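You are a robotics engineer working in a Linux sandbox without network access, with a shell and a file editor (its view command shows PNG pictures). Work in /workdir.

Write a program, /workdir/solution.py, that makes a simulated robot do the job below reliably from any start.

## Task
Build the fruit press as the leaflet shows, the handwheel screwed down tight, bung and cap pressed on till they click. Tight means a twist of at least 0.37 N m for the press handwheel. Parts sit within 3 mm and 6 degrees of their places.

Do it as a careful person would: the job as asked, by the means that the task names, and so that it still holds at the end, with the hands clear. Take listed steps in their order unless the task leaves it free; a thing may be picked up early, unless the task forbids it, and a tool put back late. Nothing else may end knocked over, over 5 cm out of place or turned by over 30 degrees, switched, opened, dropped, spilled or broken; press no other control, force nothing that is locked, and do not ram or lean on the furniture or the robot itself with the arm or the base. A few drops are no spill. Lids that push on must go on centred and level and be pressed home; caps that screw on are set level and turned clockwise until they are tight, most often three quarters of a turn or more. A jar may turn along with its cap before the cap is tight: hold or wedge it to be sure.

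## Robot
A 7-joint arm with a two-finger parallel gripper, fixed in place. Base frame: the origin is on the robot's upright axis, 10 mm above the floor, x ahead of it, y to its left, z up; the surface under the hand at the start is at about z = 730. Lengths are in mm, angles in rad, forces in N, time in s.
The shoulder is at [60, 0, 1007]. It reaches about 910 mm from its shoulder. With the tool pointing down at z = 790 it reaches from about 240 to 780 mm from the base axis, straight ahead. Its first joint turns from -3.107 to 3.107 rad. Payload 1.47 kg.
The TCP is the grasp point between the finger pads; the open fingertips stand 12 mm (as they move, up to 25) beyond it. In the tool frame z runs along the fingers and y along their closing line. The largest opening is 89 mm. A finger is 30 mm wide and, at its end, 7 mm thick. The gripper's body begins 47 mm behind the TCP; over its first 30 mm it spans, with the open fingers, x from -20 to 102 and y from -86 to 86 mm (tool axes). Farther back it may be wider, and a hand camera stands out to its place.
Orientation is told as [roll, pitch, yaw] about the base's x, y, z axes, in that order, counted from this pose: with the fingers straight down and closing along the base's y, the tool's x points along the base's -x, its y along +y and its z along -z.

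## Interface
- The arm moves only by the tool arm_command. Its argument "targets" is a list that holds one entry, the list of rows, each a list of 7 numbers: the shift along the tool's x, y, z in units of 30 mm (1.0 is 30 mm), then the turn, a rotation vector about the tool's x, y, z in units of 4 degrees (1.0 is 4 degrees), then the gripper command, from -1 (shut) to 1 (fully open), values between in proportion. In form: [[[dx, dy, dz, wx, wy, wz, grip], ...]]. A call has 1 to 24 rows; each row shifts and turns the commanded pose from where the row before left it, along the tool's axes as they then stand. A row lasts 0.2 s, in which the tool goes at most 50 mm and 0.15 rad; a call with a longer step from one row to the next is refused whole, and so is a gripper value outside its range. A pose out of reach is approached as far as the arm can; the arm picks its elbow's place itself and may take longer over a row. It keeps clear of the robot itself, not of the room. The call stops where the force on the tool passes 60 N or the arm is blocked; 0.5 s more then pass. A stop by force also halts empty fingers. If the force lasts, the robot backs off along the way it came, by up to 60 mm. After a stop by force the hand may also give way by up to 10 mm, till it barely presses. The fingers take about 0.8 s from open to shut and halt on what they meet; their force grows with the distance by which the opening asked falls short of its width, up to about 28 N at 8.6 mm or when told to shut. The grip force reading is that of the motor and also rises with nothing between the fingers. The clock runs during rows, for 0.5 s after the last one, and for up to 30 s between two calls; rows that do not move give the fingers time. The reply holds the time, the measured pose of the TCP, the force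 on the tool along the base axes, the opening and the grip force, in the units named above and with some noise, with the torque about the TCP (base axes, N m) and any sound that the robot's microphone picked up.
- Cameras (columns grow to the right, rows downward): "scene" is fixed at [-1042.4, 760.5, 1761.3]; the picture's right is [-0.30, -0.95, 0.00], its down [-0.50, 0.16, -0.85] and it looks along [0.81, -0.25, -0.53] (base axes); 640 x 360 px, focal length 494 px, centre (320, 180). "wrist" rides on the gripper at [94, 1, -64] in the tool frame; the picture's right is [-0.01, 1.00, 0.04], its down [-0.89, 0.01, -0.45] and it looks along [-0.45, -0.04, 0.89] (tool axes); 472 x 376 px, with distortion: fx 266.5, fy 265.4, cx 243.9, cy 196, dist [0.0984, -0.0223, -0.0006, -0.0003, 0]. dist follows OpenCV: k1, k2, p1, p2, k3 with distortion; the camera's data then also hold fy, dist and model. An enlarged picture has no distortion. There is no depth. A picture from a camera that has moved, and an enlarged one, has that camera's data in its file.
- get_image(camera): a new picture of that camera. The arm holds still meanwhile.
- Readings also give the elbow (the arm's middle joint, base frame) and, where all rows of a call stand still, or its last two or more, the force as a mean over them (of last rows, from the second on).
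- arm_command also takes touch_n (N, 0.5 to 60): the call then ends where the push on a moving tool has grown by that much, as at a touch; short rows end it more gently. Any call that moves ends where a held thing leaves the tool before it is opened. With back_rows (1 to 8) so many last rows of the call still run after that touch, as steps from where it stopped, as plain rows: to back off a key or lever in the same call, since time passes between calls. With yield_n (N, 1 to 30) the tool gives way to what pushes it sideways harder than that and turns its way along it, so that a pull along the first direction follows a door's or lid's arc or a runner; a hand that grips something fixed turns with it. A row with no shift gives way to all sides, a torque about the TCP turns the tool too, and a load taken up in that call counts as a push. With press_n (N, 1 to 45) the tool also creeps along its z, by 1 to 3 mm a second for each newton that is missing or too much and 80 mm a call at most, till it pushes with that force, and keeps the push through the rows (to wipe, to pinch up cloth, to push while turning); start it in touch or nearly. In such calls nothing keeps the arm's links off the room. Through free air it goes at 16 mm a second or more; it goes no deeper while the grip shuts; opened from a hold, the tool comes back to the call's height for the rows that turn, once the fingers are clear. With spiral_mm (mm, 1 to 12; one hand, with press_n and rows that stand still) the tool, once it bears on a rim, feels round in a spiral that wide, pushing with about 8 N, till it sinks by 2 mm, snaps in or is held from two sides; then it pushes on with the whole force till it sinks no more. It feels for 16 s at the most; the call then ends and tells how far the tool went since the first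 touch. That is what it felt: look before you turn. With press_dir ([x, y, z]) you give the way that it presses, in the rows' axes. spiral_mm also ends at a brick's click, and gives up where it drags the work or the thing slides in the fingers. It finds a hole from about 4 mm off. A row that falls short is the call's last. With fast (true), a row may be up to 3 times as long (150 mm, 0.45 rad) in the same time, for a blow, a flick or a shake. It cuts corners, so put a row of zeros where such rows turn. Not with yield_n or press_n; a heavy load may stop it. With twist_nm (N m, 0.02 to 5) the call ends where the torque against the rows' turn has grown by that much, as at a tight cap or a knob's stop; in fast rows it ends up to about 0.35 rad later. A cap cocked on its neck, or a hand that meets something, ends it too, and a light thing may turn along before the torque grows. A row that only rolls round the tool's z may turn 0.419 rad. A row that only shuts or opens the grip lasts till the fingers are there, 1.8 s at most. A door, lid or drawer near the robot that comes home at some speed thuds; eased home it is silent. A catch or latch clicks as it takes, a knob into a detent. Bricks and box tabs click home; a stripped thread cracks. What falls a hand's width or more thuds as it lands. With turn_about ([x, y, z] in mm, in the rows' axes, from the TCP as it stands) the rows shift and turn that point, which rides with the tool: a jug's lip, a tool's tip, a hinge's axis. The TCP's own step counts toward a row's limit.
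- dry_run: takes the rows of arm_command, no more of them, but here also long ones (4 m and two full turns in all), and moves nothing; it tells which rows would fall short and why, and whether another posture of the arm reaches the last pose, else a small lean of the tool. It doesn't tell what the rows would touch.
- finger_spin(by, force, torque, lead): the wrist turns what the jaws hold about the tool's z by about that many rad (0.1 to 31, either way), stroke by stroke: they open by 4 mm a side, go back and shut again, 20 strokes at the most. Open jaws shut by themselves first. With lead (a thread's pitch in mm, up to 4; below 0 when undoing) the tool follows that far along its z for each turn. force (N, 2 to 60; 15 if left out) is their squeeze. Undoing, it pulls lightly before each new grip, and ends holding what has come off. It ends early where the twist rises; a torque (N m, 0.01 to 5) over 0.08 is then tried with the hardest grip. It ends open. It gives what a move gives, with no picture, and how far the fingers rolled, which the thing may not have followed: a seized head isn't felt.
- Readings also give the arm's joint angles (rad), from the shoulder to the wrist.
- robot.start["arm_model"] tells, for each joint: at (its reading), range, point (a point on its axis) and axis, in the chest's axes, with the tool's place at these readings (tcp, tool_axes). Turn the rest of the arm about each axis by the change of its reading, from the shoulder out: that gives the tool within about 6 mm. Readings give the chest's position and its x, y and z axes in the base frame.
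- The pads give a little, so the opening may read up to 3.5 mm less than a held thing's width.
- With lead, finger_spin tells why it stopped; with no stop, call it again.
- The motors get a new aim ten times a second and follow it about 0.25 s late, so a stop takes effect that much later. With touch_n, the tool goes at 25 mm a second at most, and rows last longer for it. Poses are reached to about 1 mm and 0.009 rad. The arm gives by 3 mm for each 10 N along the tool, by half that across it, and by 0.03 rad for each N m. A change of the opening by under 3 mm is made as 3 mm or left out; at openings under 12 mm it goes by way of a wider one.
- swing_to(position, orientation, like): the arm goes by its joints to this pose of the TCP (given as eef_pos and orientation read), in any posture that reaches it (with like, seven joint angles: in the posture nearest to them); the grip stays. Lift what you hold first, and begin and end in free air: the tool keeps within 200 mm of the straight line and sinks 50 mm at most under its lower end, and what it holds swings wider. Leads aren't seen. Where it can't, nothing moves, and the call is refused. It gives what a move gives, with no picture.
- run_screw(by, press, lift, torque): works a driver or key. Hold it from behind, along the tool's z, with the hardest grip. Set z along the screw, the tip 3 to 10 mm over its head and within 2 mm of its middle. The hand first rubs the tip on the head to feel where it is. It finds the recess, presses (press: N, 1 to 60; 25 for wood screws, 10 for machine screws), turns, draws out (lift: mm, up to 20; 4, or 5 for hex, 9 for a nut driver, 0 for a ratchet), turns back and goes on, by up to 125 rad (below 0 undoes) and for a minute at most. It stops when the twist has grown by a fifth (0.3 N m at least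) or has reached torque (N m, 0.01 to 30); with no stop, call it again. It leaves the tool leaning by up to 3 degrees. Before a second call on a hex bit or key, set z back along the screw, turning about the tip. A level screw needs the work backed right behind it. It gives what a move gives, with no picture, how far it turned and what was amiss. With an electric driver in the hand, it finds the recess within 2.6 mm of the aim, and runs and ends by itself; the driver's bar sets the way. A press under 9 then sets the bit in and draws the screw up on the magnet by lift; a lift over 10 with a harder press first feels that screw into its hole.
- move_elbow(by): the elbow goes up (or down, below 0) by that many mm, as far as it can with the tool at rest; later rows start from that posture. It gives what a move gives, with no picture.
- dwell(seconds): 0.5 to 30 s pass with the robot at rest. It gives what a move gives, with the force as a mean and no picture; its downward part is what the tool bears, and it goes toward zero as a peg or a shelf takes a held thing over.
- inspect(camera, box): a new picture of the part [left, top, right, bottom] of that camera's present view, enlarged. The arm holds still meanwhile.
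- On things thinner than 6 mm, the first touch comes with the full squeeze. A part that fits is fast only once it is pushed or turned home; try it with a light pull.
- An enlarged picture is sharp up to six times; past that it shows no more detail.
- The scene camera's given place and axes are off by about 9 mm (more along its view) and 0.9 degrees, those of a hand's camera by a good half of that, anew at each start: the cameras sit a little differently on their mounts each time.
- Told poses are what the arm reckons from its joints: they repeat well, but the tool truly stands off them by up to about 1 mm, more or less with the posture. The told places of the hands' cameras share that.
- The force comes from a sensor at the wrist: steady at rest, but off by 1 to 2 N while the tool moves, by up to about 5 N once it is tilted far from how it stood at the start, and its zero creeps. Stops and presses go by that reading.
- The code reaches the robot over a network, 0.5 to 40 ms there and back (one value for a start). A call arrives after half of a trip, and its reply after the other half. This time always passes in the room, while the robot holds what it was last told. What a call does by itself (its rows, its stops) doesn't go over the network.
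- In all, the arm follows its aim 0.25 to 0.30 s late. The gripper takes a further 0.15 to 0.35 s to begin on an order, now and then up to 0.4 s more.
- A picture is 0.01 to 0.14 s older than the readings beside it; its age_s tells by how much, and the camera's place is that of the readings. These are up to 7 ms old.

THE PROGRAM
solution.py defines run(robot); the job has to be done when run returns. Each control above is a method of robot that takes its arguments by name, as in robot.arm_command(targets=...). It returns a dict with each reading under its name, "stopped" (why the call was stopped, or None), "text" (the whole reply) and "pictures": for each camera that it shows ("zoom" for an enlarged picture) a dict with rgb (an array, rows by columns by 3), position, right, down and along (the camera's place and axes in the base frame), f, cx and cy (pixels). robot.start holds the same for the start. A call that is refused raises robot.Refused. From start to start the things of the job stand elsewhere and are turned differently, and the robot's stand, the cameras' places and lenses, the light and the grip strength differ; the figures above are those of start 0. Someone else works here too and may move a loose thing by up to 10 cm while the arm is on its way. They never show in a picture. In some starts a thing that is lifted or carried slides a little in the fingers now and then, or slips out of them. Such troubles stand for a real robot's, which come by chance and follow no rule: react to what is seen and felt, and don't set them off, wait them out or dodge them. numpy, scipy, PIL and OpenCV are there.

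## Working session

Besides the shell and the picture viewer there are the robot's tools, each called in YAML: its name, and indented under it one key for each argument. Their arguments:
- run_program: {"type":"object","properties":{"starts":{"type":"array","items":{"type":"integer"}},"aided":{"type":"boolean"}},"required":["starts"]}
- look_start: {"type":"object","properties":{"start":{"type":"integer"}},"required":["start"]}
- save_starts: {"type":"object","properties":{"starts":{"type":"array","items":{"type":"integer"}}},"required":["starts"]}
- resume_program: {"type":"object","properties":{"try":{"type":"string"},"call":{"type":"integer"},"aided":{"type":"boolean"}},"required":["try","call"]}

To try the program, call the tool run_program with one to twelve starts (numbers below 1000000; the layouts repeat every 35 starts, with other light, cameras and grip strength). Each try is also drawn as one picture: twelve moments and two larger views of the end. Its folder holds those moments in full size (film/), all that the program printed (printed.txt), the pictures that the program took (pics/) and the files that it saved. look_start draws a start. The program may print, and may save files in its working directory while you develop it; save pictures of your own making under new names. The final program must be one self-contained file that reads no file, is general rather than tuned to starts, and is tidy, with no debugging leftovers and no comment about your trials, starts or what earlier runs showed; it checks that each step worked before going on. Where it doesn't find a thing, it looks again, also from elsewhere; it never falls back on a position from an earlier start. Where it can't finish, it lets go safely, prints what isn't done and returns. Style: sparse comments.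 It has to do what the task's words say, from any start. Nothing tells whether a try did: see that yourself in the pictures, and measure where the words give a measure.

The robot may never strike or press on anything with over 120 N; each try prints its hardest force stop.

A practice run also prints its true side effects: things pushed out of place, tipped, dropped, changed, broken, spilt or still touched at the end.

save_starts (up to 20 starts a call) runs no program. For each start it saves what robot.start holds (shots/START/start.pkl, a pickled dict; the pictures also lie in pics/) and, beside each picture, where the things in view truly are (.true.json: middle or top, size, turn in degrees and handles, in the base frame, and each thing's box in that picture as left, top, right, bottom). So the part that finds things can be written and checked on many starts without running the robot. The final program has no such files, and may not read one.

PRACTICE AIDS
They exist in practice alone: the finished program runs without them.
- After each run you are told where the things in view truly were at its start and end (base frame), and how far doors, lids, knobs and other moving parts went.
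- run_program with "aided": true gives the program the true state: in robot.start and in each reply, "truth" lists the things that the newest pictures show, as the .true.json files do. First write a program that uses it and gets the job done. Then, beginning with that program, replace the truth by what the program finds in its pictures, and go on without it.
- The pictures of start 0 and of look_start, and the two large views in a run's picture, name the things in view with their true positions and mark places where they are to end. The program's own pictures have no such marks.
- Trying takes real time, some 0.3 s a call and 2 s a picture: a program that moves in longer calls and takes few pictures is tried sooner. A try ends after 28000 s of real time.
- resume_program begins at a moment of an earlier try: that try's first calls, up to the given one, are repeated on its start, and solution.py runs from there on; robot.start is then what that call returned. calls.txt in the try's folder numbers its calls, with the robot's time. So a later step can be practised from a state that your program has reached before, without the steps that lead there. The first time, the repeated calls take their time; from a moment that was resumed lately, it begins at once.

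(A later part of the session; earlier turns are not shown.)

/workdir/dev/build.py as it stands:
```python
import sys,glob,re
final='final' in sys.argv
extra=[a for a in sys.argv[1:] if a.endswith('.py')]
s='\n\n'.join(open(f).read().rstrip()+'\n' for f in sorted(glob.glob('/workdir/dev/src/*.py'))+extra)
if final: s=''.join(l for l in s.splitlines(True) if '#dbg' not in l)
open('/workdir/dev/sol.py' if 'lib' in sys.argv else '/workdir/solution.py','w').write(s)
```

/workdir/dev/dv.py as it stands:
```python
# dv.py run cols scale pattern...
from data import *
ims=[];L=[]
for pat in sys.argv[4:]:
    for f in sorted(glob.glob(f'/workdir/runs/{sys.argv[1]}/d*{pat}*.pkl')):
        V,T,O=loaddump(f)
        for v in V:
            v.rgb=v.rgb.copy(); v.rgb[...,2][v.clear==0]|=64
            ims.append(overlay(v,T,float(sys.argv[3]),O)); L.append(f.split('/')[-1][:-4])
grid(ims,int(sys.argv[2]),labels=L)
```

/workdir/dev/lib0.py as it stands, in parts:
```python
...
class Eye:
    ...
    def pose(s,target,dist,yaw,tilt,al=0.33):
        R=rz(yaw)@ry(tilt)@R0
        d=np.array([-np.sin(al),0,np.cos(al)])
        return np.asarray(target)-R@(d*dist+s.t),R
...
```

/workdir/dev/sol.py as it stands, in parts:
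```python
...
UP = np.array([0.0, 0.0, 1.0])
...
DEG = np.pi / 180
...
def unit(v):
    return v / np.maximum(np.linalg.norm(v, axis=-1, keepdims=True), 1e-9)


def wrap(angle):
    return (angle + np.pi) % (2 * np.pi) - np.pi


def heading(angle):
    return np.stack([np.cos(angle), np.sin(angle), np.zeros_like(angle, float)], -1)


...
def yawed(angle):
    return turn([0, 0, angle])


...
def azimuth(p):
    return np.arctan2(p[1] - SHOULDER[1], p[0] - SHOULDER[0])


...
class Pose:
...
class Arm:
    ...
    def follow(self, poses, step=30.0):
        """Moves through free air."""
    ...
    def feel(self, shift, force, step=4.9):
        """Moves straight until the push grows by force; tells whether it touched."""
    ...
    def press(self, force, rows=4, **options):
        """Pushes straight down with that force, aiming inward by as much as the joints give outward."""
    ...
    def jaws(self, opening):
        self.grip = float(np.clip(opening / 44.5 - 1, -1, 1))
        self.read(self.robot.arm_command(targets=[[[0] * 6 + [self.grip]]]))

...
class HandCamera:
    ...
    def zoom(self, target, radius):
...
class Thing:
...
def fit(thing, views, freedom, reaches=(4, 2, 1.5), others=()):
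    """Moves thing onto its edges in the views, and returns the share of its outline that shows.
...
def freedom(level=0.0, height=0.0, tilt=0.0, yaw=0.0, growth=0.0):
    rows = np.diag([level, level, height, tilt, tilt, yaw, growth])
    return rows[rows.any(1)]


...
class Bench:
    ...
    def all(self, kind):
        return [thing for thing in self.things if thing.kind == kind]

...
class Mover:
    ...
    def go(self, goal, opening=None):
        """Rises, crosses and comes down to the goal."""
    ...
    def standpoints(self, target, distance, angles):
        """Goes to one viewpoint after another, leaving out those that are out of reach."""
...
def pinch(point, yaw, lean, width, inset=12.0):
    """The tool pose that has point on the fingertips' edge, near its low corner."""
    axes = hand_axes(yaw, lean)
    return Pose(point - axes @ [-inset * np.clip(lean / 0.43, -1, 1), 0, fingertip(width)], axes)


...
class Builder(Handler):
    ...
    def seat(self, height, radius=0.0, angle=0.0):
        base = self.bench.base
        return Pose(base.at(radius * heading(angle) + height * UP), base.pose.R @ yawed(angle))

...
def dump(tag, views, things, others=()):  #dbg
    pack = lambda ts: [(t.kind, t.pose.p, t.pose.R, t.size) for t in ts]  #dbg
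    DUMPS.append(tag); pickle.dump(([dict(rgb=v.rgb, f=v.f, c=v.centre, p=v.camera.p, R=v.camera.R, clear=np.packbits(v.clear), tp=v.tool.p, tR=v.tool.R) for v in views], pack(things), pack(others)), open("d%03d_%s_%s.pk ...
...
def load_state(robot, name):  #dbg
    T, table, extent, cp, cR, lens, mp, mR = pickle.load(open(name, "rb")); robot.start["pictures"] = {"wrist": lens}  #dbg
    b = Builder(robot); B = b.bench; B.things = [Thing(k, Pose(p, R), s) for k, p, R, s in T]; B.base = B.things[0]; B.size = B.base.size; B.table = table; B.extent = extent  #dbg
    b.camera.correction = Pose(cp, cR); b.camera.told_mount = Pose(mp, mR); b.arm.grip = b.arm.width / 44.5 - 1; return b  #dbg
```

View /tmp/z.png

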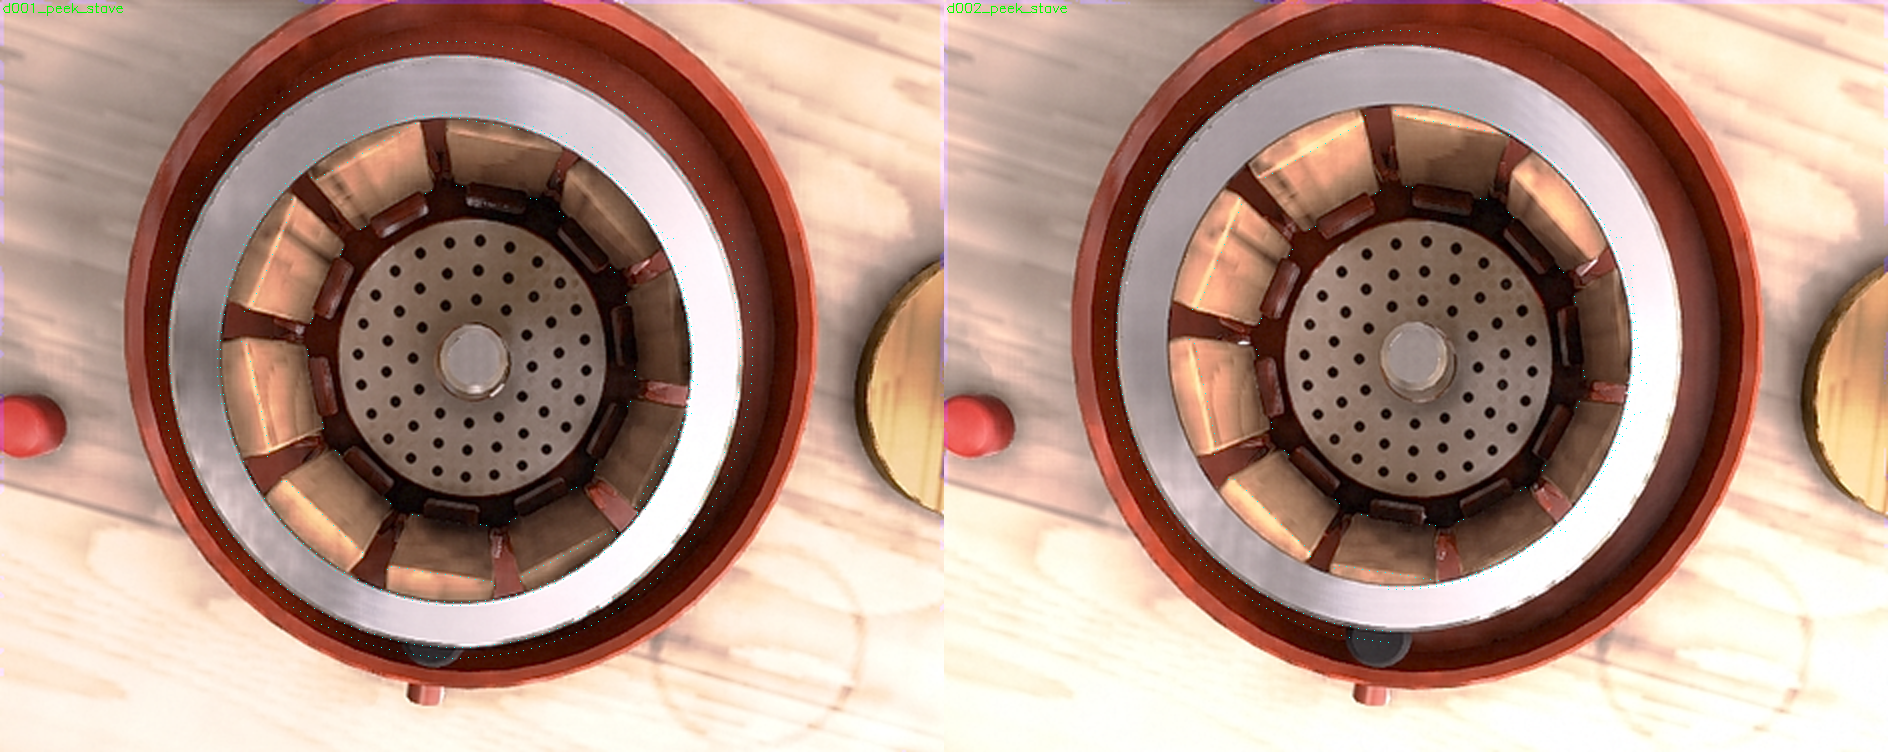

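```bash
cd /workdir
cat > dev/e13.py <<'E'
def run(robot):
    b=load_state(robot,'/workdir/runs/027_start13/hoop.pkl'); a=b.arm; a.grip=-1; B=b.bench
    c=b.seat(123).p; hoop=B.all('hoop')[0]; hoop.pose=b.seat(110)
    tip=lambda:(a.pose@[0,0,25.5])[2]-c[2]
    def peek(ang=[(0,0)]):
        V=[b.camera.zoom(c-20*UP,85) for _ in b.standpoints(c,230,ang)]
        h=Thing('hoop',b.seat(105.5),B.size)
        s=fit(h,V,freedom(level=2,height=.5,growth=.01),(6,3,1.5),[]); print('hoop',s,h.pose.p-b.seat(105.5).p,h.size/B.size)
        dump('peek',V,B.all('stave')+[h],B.things); return (h.pose.p-c)*[1,1,0]
    top=a.aim; n=int(tip()-1.5)
    for k in range(1,n+1):
        p=Pose(c,yawed((k<n)*(-1)**k*3*DEG))@Pose(-c)@top+-k*UP
        a.follow([p],4); print('%.1f'%tip(),a.force,end=';')
    a.jaws(a.width+14)
    a.follow([a.aim+10*UP],3)
    peek()
    a0=azimuth(c)
    for ang in (a0+np.pi/2,a0-np.pi/2,a0,a0+np.pi):
        p=pinch(c+60.5*B.size*heading(ang)+4*UP,a0,0,0)
        b.go(p+12*UP,0); a.feel(-16*UP,2,1.5); print('touch',tip())
        for F in (10,1): a.press(F)
        a.follow([a.aim+14*UP])
    hoop.pose=b.seat(105.5)
    for k in range(3):
        off=peek([(0,0),(1.3,.6),(0,.6),(-1.3,.6)])
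        if np.linalg.norm(off)<1: break
        d=unit(off); yaw=a0+wrap(2*(np.arctan2(d[1],d[0])+np.pi/2-a0))/2
        p=pinch(b.seat(114).p+d*(69*B.size+7),yaw,0,0)
        b.go(p+d*10+20*UP,0); a.feel(-20*UP,3); print(a.feel(-10*d,8,1.5),a.force,a.width); a.follow([a.aim+5*d],3)
E
python3 dev/build.py dev/e13.py && python3 -c "import solution"
```

```text
(no output)
```

resume_program:
  try: "027_start13"
  call: 369

```text
start 13: the program crashed; ended at 542 s after 64 calls; force stops 0; side effects: none; picture: runs/032_start13/film.png
truly, at the start (base frame, mm): oak stave middle [378.0, 535.0, 787.0], turned -173.0 degrees; oak stave middle [383.0, 496.0, 787.0], turned -173.0 degrees; oak stave middle [387.0, 456.0, 787.0], turned -173.0 degrees; oak stave middle [392.0, 417.0, 787.0], turned -173.0 degrees; oak stave middle [396.0, 378.0, 787.0], turned -173.0 degrees; oak stave middle [438.0, 542.0, 787.0], turned -173.0 degrees; oak stave middle [442.0, 503.0, 787.0], turned -173.0 degrees; oak stave middle [447.0, 463.0, 787.0], turned -173.0 degrees; oak stave middle [451.0, 424.0, 787.0], turned -173.0 degrees; oak stave middle [456.0, 385.0, 787.0], turned -173.0 degrees; basket hoop middle [413.0, -104.0, 749.0], turned -37.0 degrees; drain grid middle [448.0, -242.0, 747.0], turned -27.0 degrees; pressing plate middle [624.0, 16.0, 768.0], turned -157.0 degrees; pressing block middle [547.0, -350.0, 749.0], turned 138.0 degrees; pressing block middle [308.0, 572.0, 749.0], turned -45.0 degrees; thrust ring middle [340.0, 163.0, 743.0], turned 10.0 degrees
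truly, at the end (base frame, mm): oak stave middle [510.0, 200.0, 814.0], turned -112.0 degrees; oak stave middle [564.0, 233.0, 814.0], turned 177.0 degrees; oak stave middle [609.0, 193.0, 814.0], turned -75.0 degrees; oak stave middle [588.0, 136.0, 814.0], turned -147.0 degrees; oak stave middle [529.0, 141.0, 814.0], turned 141.0 degrees; oak stave middle [532.0, 226.0, 814.0], turned -147.0 degrees; oak stave middle [593.0, 221.0, 814.0], turned 141.0 degrees; oak stave middle [608.0, 162.0, 814.0], turned -111.0 degrees; oak stave middle [557.0, 128.0, 814.0], turned 177.0 degrees; oak stave middle [509.0, 167.0, 814.0], turned -74.0 degrees; basket hoop middle [557.0, 182.0, 849.0], turned 18.0 degrees; drain grid middle [560.0, 180.0, 779.0], turned 20.0 degrees; pressing plate middle [624.0, 16.0, 768.0], turned -157.0 degrees; pressing block middle [547.0, -350.0, 749.0], turned 138.0 degrees; pressing block middle [308.0, 572.0, 749.0], turned -45.0 degrees; thrust ring middle [340.0, 163.0, 743.0], turned 10.0 degrees
17.2 [ 0.   0.3 -1.2];15.7 [-0.3  0.8 -1.1];15.1 [-0.6  0.6 -1.4];13.7 [-0.2  0.6 -1.3];12.5 [-0.4  0.7 -1.4];12.0 [-0.5  0.7 -1.5];10.7 [-0.4  0.9 -1.3];9.8 [-0.5  0.5 -1. ];9.4 [ 0.1 -1.2 -0.3];7.5 [-2.9  0.9 -0.8];8.2 [ 1.1 -0.5  0.8];7.0 [-2.   0.2  1.9];7.5 [ 1.6 -0.7  3.7];5.6 [-3.1 -1.6  7.7];2.8 [-3.1 -0.9  6.7];3.2 [-4.6 -3.2  9.1];hoop 0.36747154563382134 [-5.2  1.7  0.3] 1.0282415222431214
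touch 5.839138029364904
touch 2.339099779380831
touch 2.4391380293648126
touch 2.4391380293648126
hoop 0.3269259495409693 [-2.6  2.7  0.2] 1.0015983909076764
   untwist [-1.943, -1.119, 2.456, 0.838, 2.868, -1.491, -1.34]
   follow stopped: t: 542.3
eef_pos: [488.0, 296.8, 1019.6]
orientation: [-0.004, 0.897, 2.19]
ft_force: [0.3, -0.7, -0.3]
moment: [0.06, 0.02, -0.02]
width: 88.9
grasp_force: 0.0
joint angles: [-1.991, -1.131, 2.227, 0.586, 3.044, -1.656, -1.562]
elbow: [212.1, 236.9, 1103.3]
out of reach, approached as far as the arm can: row 6 (row 6: joint 5, 6 at its end (1 is at the shoulder); short by 17.0 mm and 0.0 rad)
joi
Traceback (most recent call last):
  File "solution.py", line 1344, in run
    b.go(p+d*10+20*UP,0); a.feel(-20*UP,3); print(a.feel(-10*d,8,1.5),a.force,a.width); a.follow([a.aim+5*d],3)
    ~~~~^^^^^^^^^^^^^^^^
  File "solution.py", line 902, in go
    self.untwist()
    ~~~~~~~~~~~~^^
  File "solution.py", line 895, in untwist
    self.rise(50 + max(bench.relief(18, [self.held]).overlap(points), bench.table + 200 - points[:, 2].min()))
    ~~~~~~~~~^^^^^^^^^^^^^^^^^^^^^^^^^^^^^^^^^^^^^^^^^^^^^^^^^^^^^^^^^^^^^^^^^^^^^^^^^^^^^^^^^^^^^^^^^^^^^^^^^
  File "solution.py", line 885, in rise
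    arm.follow([within_reach(to_arm_coordinates(arm.aim + UP * height * k / 3)) for k in (1, 2, 3)], 18)
    ~~~~~~~~~~^^^^^^^^^^^^^^^^^^^^^^^^^^^^^^^^^^^^^^^^^^^^^^^^^^^^^^^^^^^^^^^^^^^^^^^^^^^^^^^^^^^^^^^^^^
  File "solution.py", line 224, in follow
    raise (Trouble if "force" in why or "blocked" in why else OutOfReach)(why)
<run_path>.OutOfReach: out of reach
```

```bash
cd /workdir && python3 dev/dv.py 032_start13 5 0.95 peek
```

```text
(no output)
```

```bash
cd /workdir && wc -l dev/src/*.py && ls dev runs
```

```text
  157 dev/src/a_geom.py
  110 dev/src/b_arm.py
  160 dev/src/c_view.py
  183 dev/src/d_solids.py
  130 dev/src/e_find.py
   86 dev/src/f_bench.py
  120 dev/src/g_mover.py
  230 dev/src/h_handler.py
  108 dev/src/i_steps.py
   11 dev/src/z_dbg.py
 1295 total
dev:
build.py
cal0.py
data.py
dv.py
e1.py
e10.py
e11.py
e12.py
e13.py
e2.py
e3.py
e4.py
e5.py
e6.py
e7.py
e8.py
e9.py
ed.py
lg.sh
lib0.py
lib1.py
meas.py
mock.py
mont.py
pv.py
show.py
sol.py
src

runs:
003_start1
005_start1
006_start1
007_start1
008_start1
009_start1
010_start1
011_start1
012_start1
013_start1
014_start1
015_start0
015_start2
016_start1
016_start10
016_start11
016_start12
016_start3
016_start4
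016_start5
016_start6
016_start7
016_start8
016_start9
017_start13
017_start14
017_start15
017_start16
017_start17
017_start18
017_start19
017_start20
017_start21
017_start22
017_start23
018_start24
018_start25
018_start26
018_start27
018_start28
018_start29
018_start30
018_start31
018_start32
018_start33
018_start34
019_start9
020_start0
021_start0
022_start0
023_start0
024_start0
025_start0
026_start0
027_start13
027_start17
027_start4
027_start5
028_start13
029_start13
030_start13
031_start13
032_start13
```

```bash
cd /workdir && cat dev/src/a_geom.py dev/src/b_arm.py dev/src/c_view.py
```

```text
"""Builds the fruit press: bung, grid, staves, hoop, plate, blocks, thrust ring, handwheel, cap.

Lengths are in mm, angles in rad. The hand camera is calibrated on the table's grain, every
part is found by fitting its outline, and moves are checked against a model of the table top.
"""
import collections
import functools
import itertools

import cv2
import numpy as np
from scipy.ndimage import maximum_filter1d
from scipy.optimize import least_squares
from scipy.spatial.transform import Rotation

UP = np.array([0.0, 0.0, 1.0])
SHOULDER = np.array([60.0, 0.0, 1007.0])
JOINT_STIFFNESS = np.array([1.5e6, 1.0e6, 0.8e6])
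FINGERS_DOWN = np.diag([-1.0, 1.0, -1.0])
DEG = np.pi / 180
CORNERS = np.array(list(itertools.product((-1, 1), repeat=3)))
np.set_printoptions(suppress=True, linewidth=170, precision=1)  #dbg


class Trouble(Exception):
    """A step did not work."""


class Dropped(Trouble):
    """The held part left the fingers."""


class OutOfReach(Trouble):
    """The arm could not get there."""


class Missing(Trouble):
    """A part is not where it was."""


def unit(v):
    return v / np.maximum(np.linalg.norm(v, axis=-1, keepdims=True), 1e-9)


def wrap(angle):
    return (angle + np.pi) % (2 * np.pi) - np.pi


def heading(angle):
    return np.stack([np.cos(angle), np.sin(angle), np.zeros_like(angle, float)], -1)


def turn(vector):
    return cv2.Rodrigues(np.array(vector, float))[0]


def turn_vector(matrix):
    return Rotation.from_matrix(matrix).as_rotvec()


def yawed(angle):
    return turn([0, 0, angle])


def swing(a, b):
    """The shortest rotation vector that takes direction a to direction b."""
    axis = np.cross(a, b)
    return unit(axis) * np.arctan2(np.linalg.norm(axis), a @ b)


def azimuth(p):
    return np.arctan2(p[1] - SHOULDER[1], p[0] - SHOULDER[0])


def apart(a, b):
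    return np.linalg.norm((a - b)[..., :2], axis=-1)


def polar(angle, radius, z):
    return SHOULDER * [1, 1, 0] + radius * heading(angle) + z * UP


class Pose:
    def __init__(self, p=(0, 0, 0), R=np.eye(3)):
        self.p, self.R = np.array(p, float), R

    def __matmul__(self, other):
        if isinstance(other, Pose):
            return Pose(self @ other.p, self.R @ other.R)
        return np.asarray(other) @ self.R.T + self.p

    def __add__(self, shift):
        return Pose(self.p + shift, self.R)

    def inv(self):
        return Pose(-self.R.T @ self.p, self.R.T)

    @property
    def yaw(self):
        return np.arctan2(self.R[1, 0], self.R[0, 0])

    @property
    def tilt(self):
        return np.arccos(np.clip(self.R[2, 2], -1, 1))


def hand_axes(yaw, lean=0.0):
    """Tool axes with the camera toward yaw; a positive lean raises the camera."""
    return yawed(yaw + np.pi) @ turn([0, lean, 0]) @ FINGERS_DOWN


def to_arm_coordinates(pose):
    """Azimuth, radius, height, roll and tilt, in which straight paths avoid the wrist's stop."""
    angle, tilt = azimuth(pose.p), swing(-UP, pose.R[:, 2])
    roll = wrap(Pose(R=turn(-tilt) @ pose.R).yaw - angle)
    return np.r_[angle, apart(pose.p, SHOULDER), pose.p[2], roll, (yawed(-angle) @ tilt)[:2]]


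def from_arm_coordinates(c):
    return Pose(polar(*c[:3]), turn(yawed(c[0]) @ [c[4], c[5], 0]) @ hand_axes(c[0] + c[3]))


def wrist_centre(pose):
    flange = pose.p - 247 * pose.R[:, 2]
    across = heading(azimuth(flange) + np.pi / 2)
    return flange - 76 * unit(np.cross(pose.R[:, 2], across))


def stretch(pose):
    return np.linalg.norm(wrist_centre(pose) - SHOULDER)


def in_reach(pose, limit=640):
    wrist = wrist_centre(pose) - SHOULDER
    return 235 < np.linalg.norm(wrist) < limit and np.hypot(*wrist[:2]) > 190 and abs(to_arm_coordinates(pose)[3]) < 2.55


def within_reach(c):
    """The pose at these arm coordinates, moved in or out as far as the arm needs."""
    for _ in range(60):
        pose = from_arm_coordinates(c)
        far, near = stretch(pose) > 642, apart(wrist_centre(pose), SHOULDER) < 190
        if not far and not near:
            break
        c[1] += -5 if far else 5
    return pose


def upright_posture(pose):
    """Rough joint angles that reach the pose with the elbow straight up."""
    upper, fore, upper_bend, fore_bend = 297.7, 351.2, 0.177, 0.2225
    wrist, c = wrist_centre(pose) - SHOULDER, to_arm_coordinates(pose)
    span = min(np.linalg.norm(wrist), upper + fore - 1)
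    shoulder = (np.arctan2(np.hypot(*wrist[:2]), wrist[2]) - upper_bend
                - np.arccos((upper ** 2 + span ** 2 - fore ** 2) / (2 * upper * span)))
    elbow = np.arccos((span ** 2 - upper ** 2 - fore ** 2) / (2 * upper * fore)) + upper_bend + fore_bend
    return np.array([np.arctan2(wrist[1], wrist[0]), shoulder, 0, elbow, 0, np.pi - shoulder - elbow + c[5], -c[3]])
class Arm:
    """Turns poses into rows, and keeps an estimate of the pose that the arm was last told."""

    def __init__(self, robot):
        self.robot = robot
        self.grip = 1.0
        self.heard = ""
        self.read(robot.start)
        self.resync()

    def read(self, reply):
        self.reply = reply
        axes = Rotation.from_euler("xyz", reply["orientation"]).as_matrix() @ FINGERS_DOWN
        self.pose = Pose(reply["eef_pos"], axes)
        self.width = reply["width"]
        self.force = np.array(reply.get("mean force", reply["ft_force"]))
        self.heard += reply.get("heard") or ""
        if reply.get("stopped") and "as was asked" not in reply["stopped"]: print("   STOPPED", reply["t"], reply["stopped"][:90], self.pose.p, [f.name for f in traceback.extract_stack()[-6:-1]])  #dbg
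        if reply.get("heard"): print("   heard", reply["heard"], reply["t"])  #dbg
        return reply

    def resync(self):
        self.aim, self.shift_doubt, self.turn_doubt = self.pose, 1.0, 1.0

    def rows(self, poses, step, angle):
        rows, at = [], self.aim
        for pose in poses:
            shift, spin = pose.p - at.p, turn_vector(at.R.T @ pose.R)
            n = int(max(np.linalg.norm(shift) / step, np.linalg.norm(spin) / angle)) + 1
            for k in range(n):
                along = (at.R @ turn(spin * k / n)).T @ shift / n
                rows.append(np.r_[along / 30, spin / n / (4 * DEG), self.grip].tolist())
            at = pose
        return rows

    def can_follow(self, poses):
        picks = np.unique(np.linspace(0, len(poses) - 1, 24).round().astype(int))
        try:
            reply = self.robot.dry_run(targets=[self.rows([poses[k] for k in picks], 4000, 7)])
        except self.robot.Refused:
            return False
        text = reply["text"]
        if "would fall short" in text: print("   dry", text[text.find("("):][:130])  #dbg
        return "would fall short" not in text or ("joint 1 at" in text and "another posture" in text)

    def send(self, rows, **options):
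        """Runs rows and returns why they stopped, if they did."""
        for k in range(0, len(rows), 24):
            reply = self.read(self.robot.arm_command(targets=[rows[k:k + 24]], **options))
            why = reply["stopped"]
            if why and "left the tool" in why:
                self.resync()
                raise Dropped("it slipped out of the fingers")
            if why or "out of reach" in reply["text"]:
                return why or "out of reach"
        return None

    def follow(self, poses, step=30.0):
        """Moves through free air."""
        way = np.linalg.norm(poses[-1].p - self.aim.p)
        why = self.send(self.rows(poses, step, 0.14))
        if why:
            self.resync()
            print("   follow stopped:", self.reply["text"][:400])  #dbg
            raise (Trouble if "force" in why or "blocked" in why else OutOfReach)(why)
        goal = poses[-1]
        self.shift_doubt += self.turn_doubt * (way / 150) ** 2 + 0.02
        self.turn_doubt += 0.01
        if np.linalg.norm(self.pose.p - goal.p) > 2.5:
            self.shift_doubt += 5
        self.shift_doubt /= 1 + self.shift_doubt
        self.turn_doubt /= 1 + self.turn_doubt
        self.aim = Pose(goal.p + self.shift_doubt * (self.pose.p - goal.p),
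                        turn(self.turn_doubt * turn_vector(self.pose.R @ goal.R.T)) @ goal.R)

    def straighten(self):
        """Brings the elbow upright while the tool stays put."""
        angles = Rotation.from_matrix(self.aim.R @ FINGERS_DOWN).as_euler("xyz")
        try:
            self.read(self.robot.swing_to(position=self.aim.p.tolist(), orientation=angles.tolist(),
                                          like=upright_posture(self.aim).tolist()))
        except self.robot.Refused:
            return
        self.resync()

    def feel(self, shift, force, step=4.9):
        """Moves straight until the push grows by force; tells whether it touched."""
        start, way = self.aim, unit(shift)
        why = self.send(self.rows([start + shift], step, 1), touch_n=force)
        self.aim = start + (way * ((self.pose.p - start.p) @ way) if why else shift)
        if why and "as much as was asked" not in why:
            self.resync()
            raise Trouble(why)
        return bool(why)

    def press(self, force, rows=4, **options):
        """Pushes straight down with that force, aiming inward by as much as the joints give outward."""
        across = heading(azimuth(self.pose.p) + np.pi / 2)
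        levers = np.cross(across, self.pose.p - [SHOULDER, self.reply["elbow"], wrist_centre(self.pose)])
        way = -unit(levers.T @ (levers[:, 2] / JOINT_STIFFNESS) + 0.3 * UP)
        self.send([[0] * 6 + [self.grip]] * rows, press_n=float(np.clip(-way[2] * force, 1, 45)),
                  press_dir=(way @ self.aim.R).tolist(), **options)
        self.resync()

    def jaws(self, opening):
        self.grip = float(np.clip(opening / 44.5 - 1, -1, 1))
        self.read(self.robot.arm_command(targets=[[[0] * 6 + [self.grip]]]))

    def rest(self):
        self.read(self.robot.dwell(seconds=0.5))
def camera_pose(picture):
    u, _, v = np.linalg.svd(np.array([picture["right"], picture["down"], picture["along"]]).T)
    return Pose(picture["position"], u @ v)


class View:
    """An undistorted picture with its camera."""

    def __init__(self, picture, correction):
        self.rgb = picture["rgb"]
        self.f, self.centre = picture["f"], np.array([picture["cx"], picture["cy"]]) - 0.5
        self.told = camera_pose(picture)
        self.camera = self.told @ correction
        self.tone = np.log(cv2.GaussianBlur(self.rgb.astype(np.float32), (0, 0), 0.8) + 20)
        self.clear = np.zeros(self.rgb.shape[:2], np.uint8)
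        self.clear[2:-2, 2:-2] = 1

    def project(self, points):
        c = (points - self.camera.p) @ self.camera.R
        return c[..., :2] / np.maximum(c[..., 2:], 1.0) * self.f + self.centre

    def at_pixels(self, uv):
        """Log colours at a 2-D array of pixels, and where these are usable."""
        uv = uv.astype(np.float32)
        return (cv2.remap(self.tone, uv, None, cv2.INTER_LINEAR, borderMode=cv2.BORDER_REPLICATE),
                cv2.remap(self.clear, uv, None, cv2.INTER_NEAREST) > 0)

    def sample(self, points):
        return self.at_pixels(self.project(points))

    def hide(self, corners):
        outline = cv2.convexHull(self.project(corners).clip(-2e4, 2e4).astype(np.int32))
        cv2.fillConvexPoly(self.clear, outline, 0)


class HandCamera:
    def __init__(self, arm):
        self.arm = arm
        self.lens = arm.robot.start["pictures"]["wrist"]
        self.told_mount = arm.pose.inv() @ camera_pose(self.lens)
        self.correction = Pose()

    @property
    def mount(self):
        return self.told_mount @ self.correction

    def standpoint(self, target, distance, roll, slant=0.0):
        """The tool pose that shows target clear of the fingers, slant away from straight down."""
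        axes = hand_axes(azimuth(target) + roll, 0.3 + slant)
        ray = np.array([-np.sin(0.3), 0, np.cos(0.3)])
        return Pose(target - axes @ (self.mount.p + distance * ray), axes)

    def take(self, box=(0, 0, 1, 1)):
        height, width = self.lens["rgb"].shape[:2]
        box = (np.clip(box, 0, 1) * [width, height, width, height]).round().astype(int).tolist()
        picture = self.arm.robot.inspect(camera="wrist", box=box)["pictures"]["zoom"]
        view = View(picture, self.correction)
        view.tool = view.told @ self.told_mount.inv()
        for solid in finger_solids(self.arm.width):
            view.hide(view.tool @ solid.corners(1.0 if self.correction.p.any() else 7.0))
        return view

    def zoom(self, target, radius):
        c = (self.arm.pose @ self.mount).inv() @ target
        size = np.array(self.lens["rgb"].shape[1::-1])
        depth = max(c[2], 30.0)
        half = max(self.lens["f"] * radius * np.linalg.norm(c) / depth ** 2, 31)
        middle = c[:2] / depth * self.lens["f"] + [self.lens["cx"], self.lens["cy"]]
        middle = np.clip(middle, 20, size - 20)
        return self.take(np.r_[(middle - half) / size, (middle + half) / size])


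def level_grid(low, high, pitch, z):
    x, y = np.meshgrid(np.arange(low[0], high[0], pitch), np.arange(low[1], high[1], pitch))
    return np.dstack([x, y, np.full_like(x, z)])


def blur(image, sigma):
    return cv2.GaussianBlur(image, (0, 0), sigma)


def grain_matches(views, centre, z, search):
    """Pairs of camera rays that show the same patch of the table."""
    pitch, half = 1.3, 12
    reach = half + search
    grid = level_grid(centre - 340, centre + 340, pitch, z)
    grains = []
    for view in views:
        tone, usable = view.sample(grid)
        band = blur(tone.mean(2), 0.6) - blur(tone.mean(2), 3)
        usable = cv2.erode(usable.astype(np.uint8), np.ones((2 * half + 3,) * 2, np.uint8))
        usable = np.pad(usable[reach:-reach, reach:-reach], reach)
        grains.append((band / np.sqrt(blur(band * band, 4) + 1e-4), usable))
    matches = []
    for i, (a, usable) in enumerate(grains):
        spots = cv2.goodFeaturesToTrack(a, 90, 0.05, 18, mask=usable, blockSize=15)
        for x, y in [] if spots is None else spots[:, 0].astype(int):
            patch = a[y - half:y + half + 1, x - half:x + half + 1]
            for j, (b, seen) in enumerate(grains):
                if i == j or not seen[y, x]:
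                    continue
                window = b[y - reach:y + reach + 1, x - reach:x + reach + 1]
                score = cv2.matchTemplate(window, patch, cv2.TM_CCOEFF_NORMED)
                _, best, _, (u, v) = cv2.minMaxLoc(score)
                if best < 0.65 or min(u, v) == 0 or max(u, v) == 2 * search:
                    continue
                before, after = score[[v, v - 1], [u - 1, u]], score[[v, v + 1], [u + 1, u]]
                peak = [u, v] + (after - before) / (4 * best - 2 * (after + before) + 1e-9)
                other = grid[y, x] + pitch * np.r_[peak - search, 0]
                matches.append([i, j, *(views[i].camera.inv() @ grid[y, x]), *(views[j].camera.inv() @ other)])
    return np.array(matches)


def calibrate(views, centre, z):
    """The camera's true seat on the hand and the table's height, from overlapping views."""
    told_p, told_R = np.array([v.told.p for v in views]), np.array([v.told.R for v in views])
    x = guess = np.r_[np.zeros(6), z]
    spread = np.array([5, 5, 5, 0.01, 0.01, 0.01, 20])

    def gaps(x):
        places, axes = told_p + told_R @ x[:3], told_R @ turn(x[3:6])
        hits, heights = [], 0
        for side in (0, 1):
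            k = matches[:, side].astype(int)
            rays = np.einsum("nij,nj->ni", axes[k], matches[:, 2 + 3 * side:5 + 3 * side])
            hits.append(places[k, :2] + rays[:, :2] * (x[6] - places[k, 2:]) / rays[:, 2:])
            heights = heights + places[k, 2:] - x[6]
        return np.r_[((hits[0] - hits[1]) * 800 / heights).ravel(), (x - guess) / spread]

    for search, tolerances in ((22, (6, 1.5)), (6, (0.8,)), (3, (0.4,))):
        matches = grain_matches(views, centre, x[6], search)
        if len(matches) < 60:
            raise Trouble("the table shows too little to calibrate the camera")
        for tolerance in tolerances:
            x = least_squares(gaps, x, loss="cauchy", f_scale=tolerance, x_scale=spread).x
        correction = Pose(x[:3], turn(x[3:6]))
        for view in views:
            view.camera = view.told @ correction
    print("cal", len(matches), x * [1, 1, 1, 1e3, 1e3, 1e3, 1], round(np.median(abs(gaps(x))), 2))  #dbg
    return correction, x[6]


def redness(tone):
    return tone[..., 0] - tone[..., 1]


def reddest_disc(views, z):
    """Roughly where the press's tray is, and how well it stands out."""
    grid = level_grid([-300, -950], [1000, 950], 5.0, z)
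    total, count = 0, 1e-3
    for view in views:
        tone, usable = view.sample(grid)
        if usable.any():
            red = redness(tone) - np.median(redness(tone)[usable])
            total, count = total + usable * red.clip(0, 0.7), count + usable
    disc = cv2.getStructuringElement(cv2.MORPH_ELLIPSE, (43, 43)).astype(float)
    score = cv2.filter2D(total / count, -1, disc / disc.sum())
    score[abs(apart(grid, SHOULDER) - 550) > 300] = 0
    _, best, _, (x, y) = cv2.minMaxLoc(score)
    return grid[y, x], best
```

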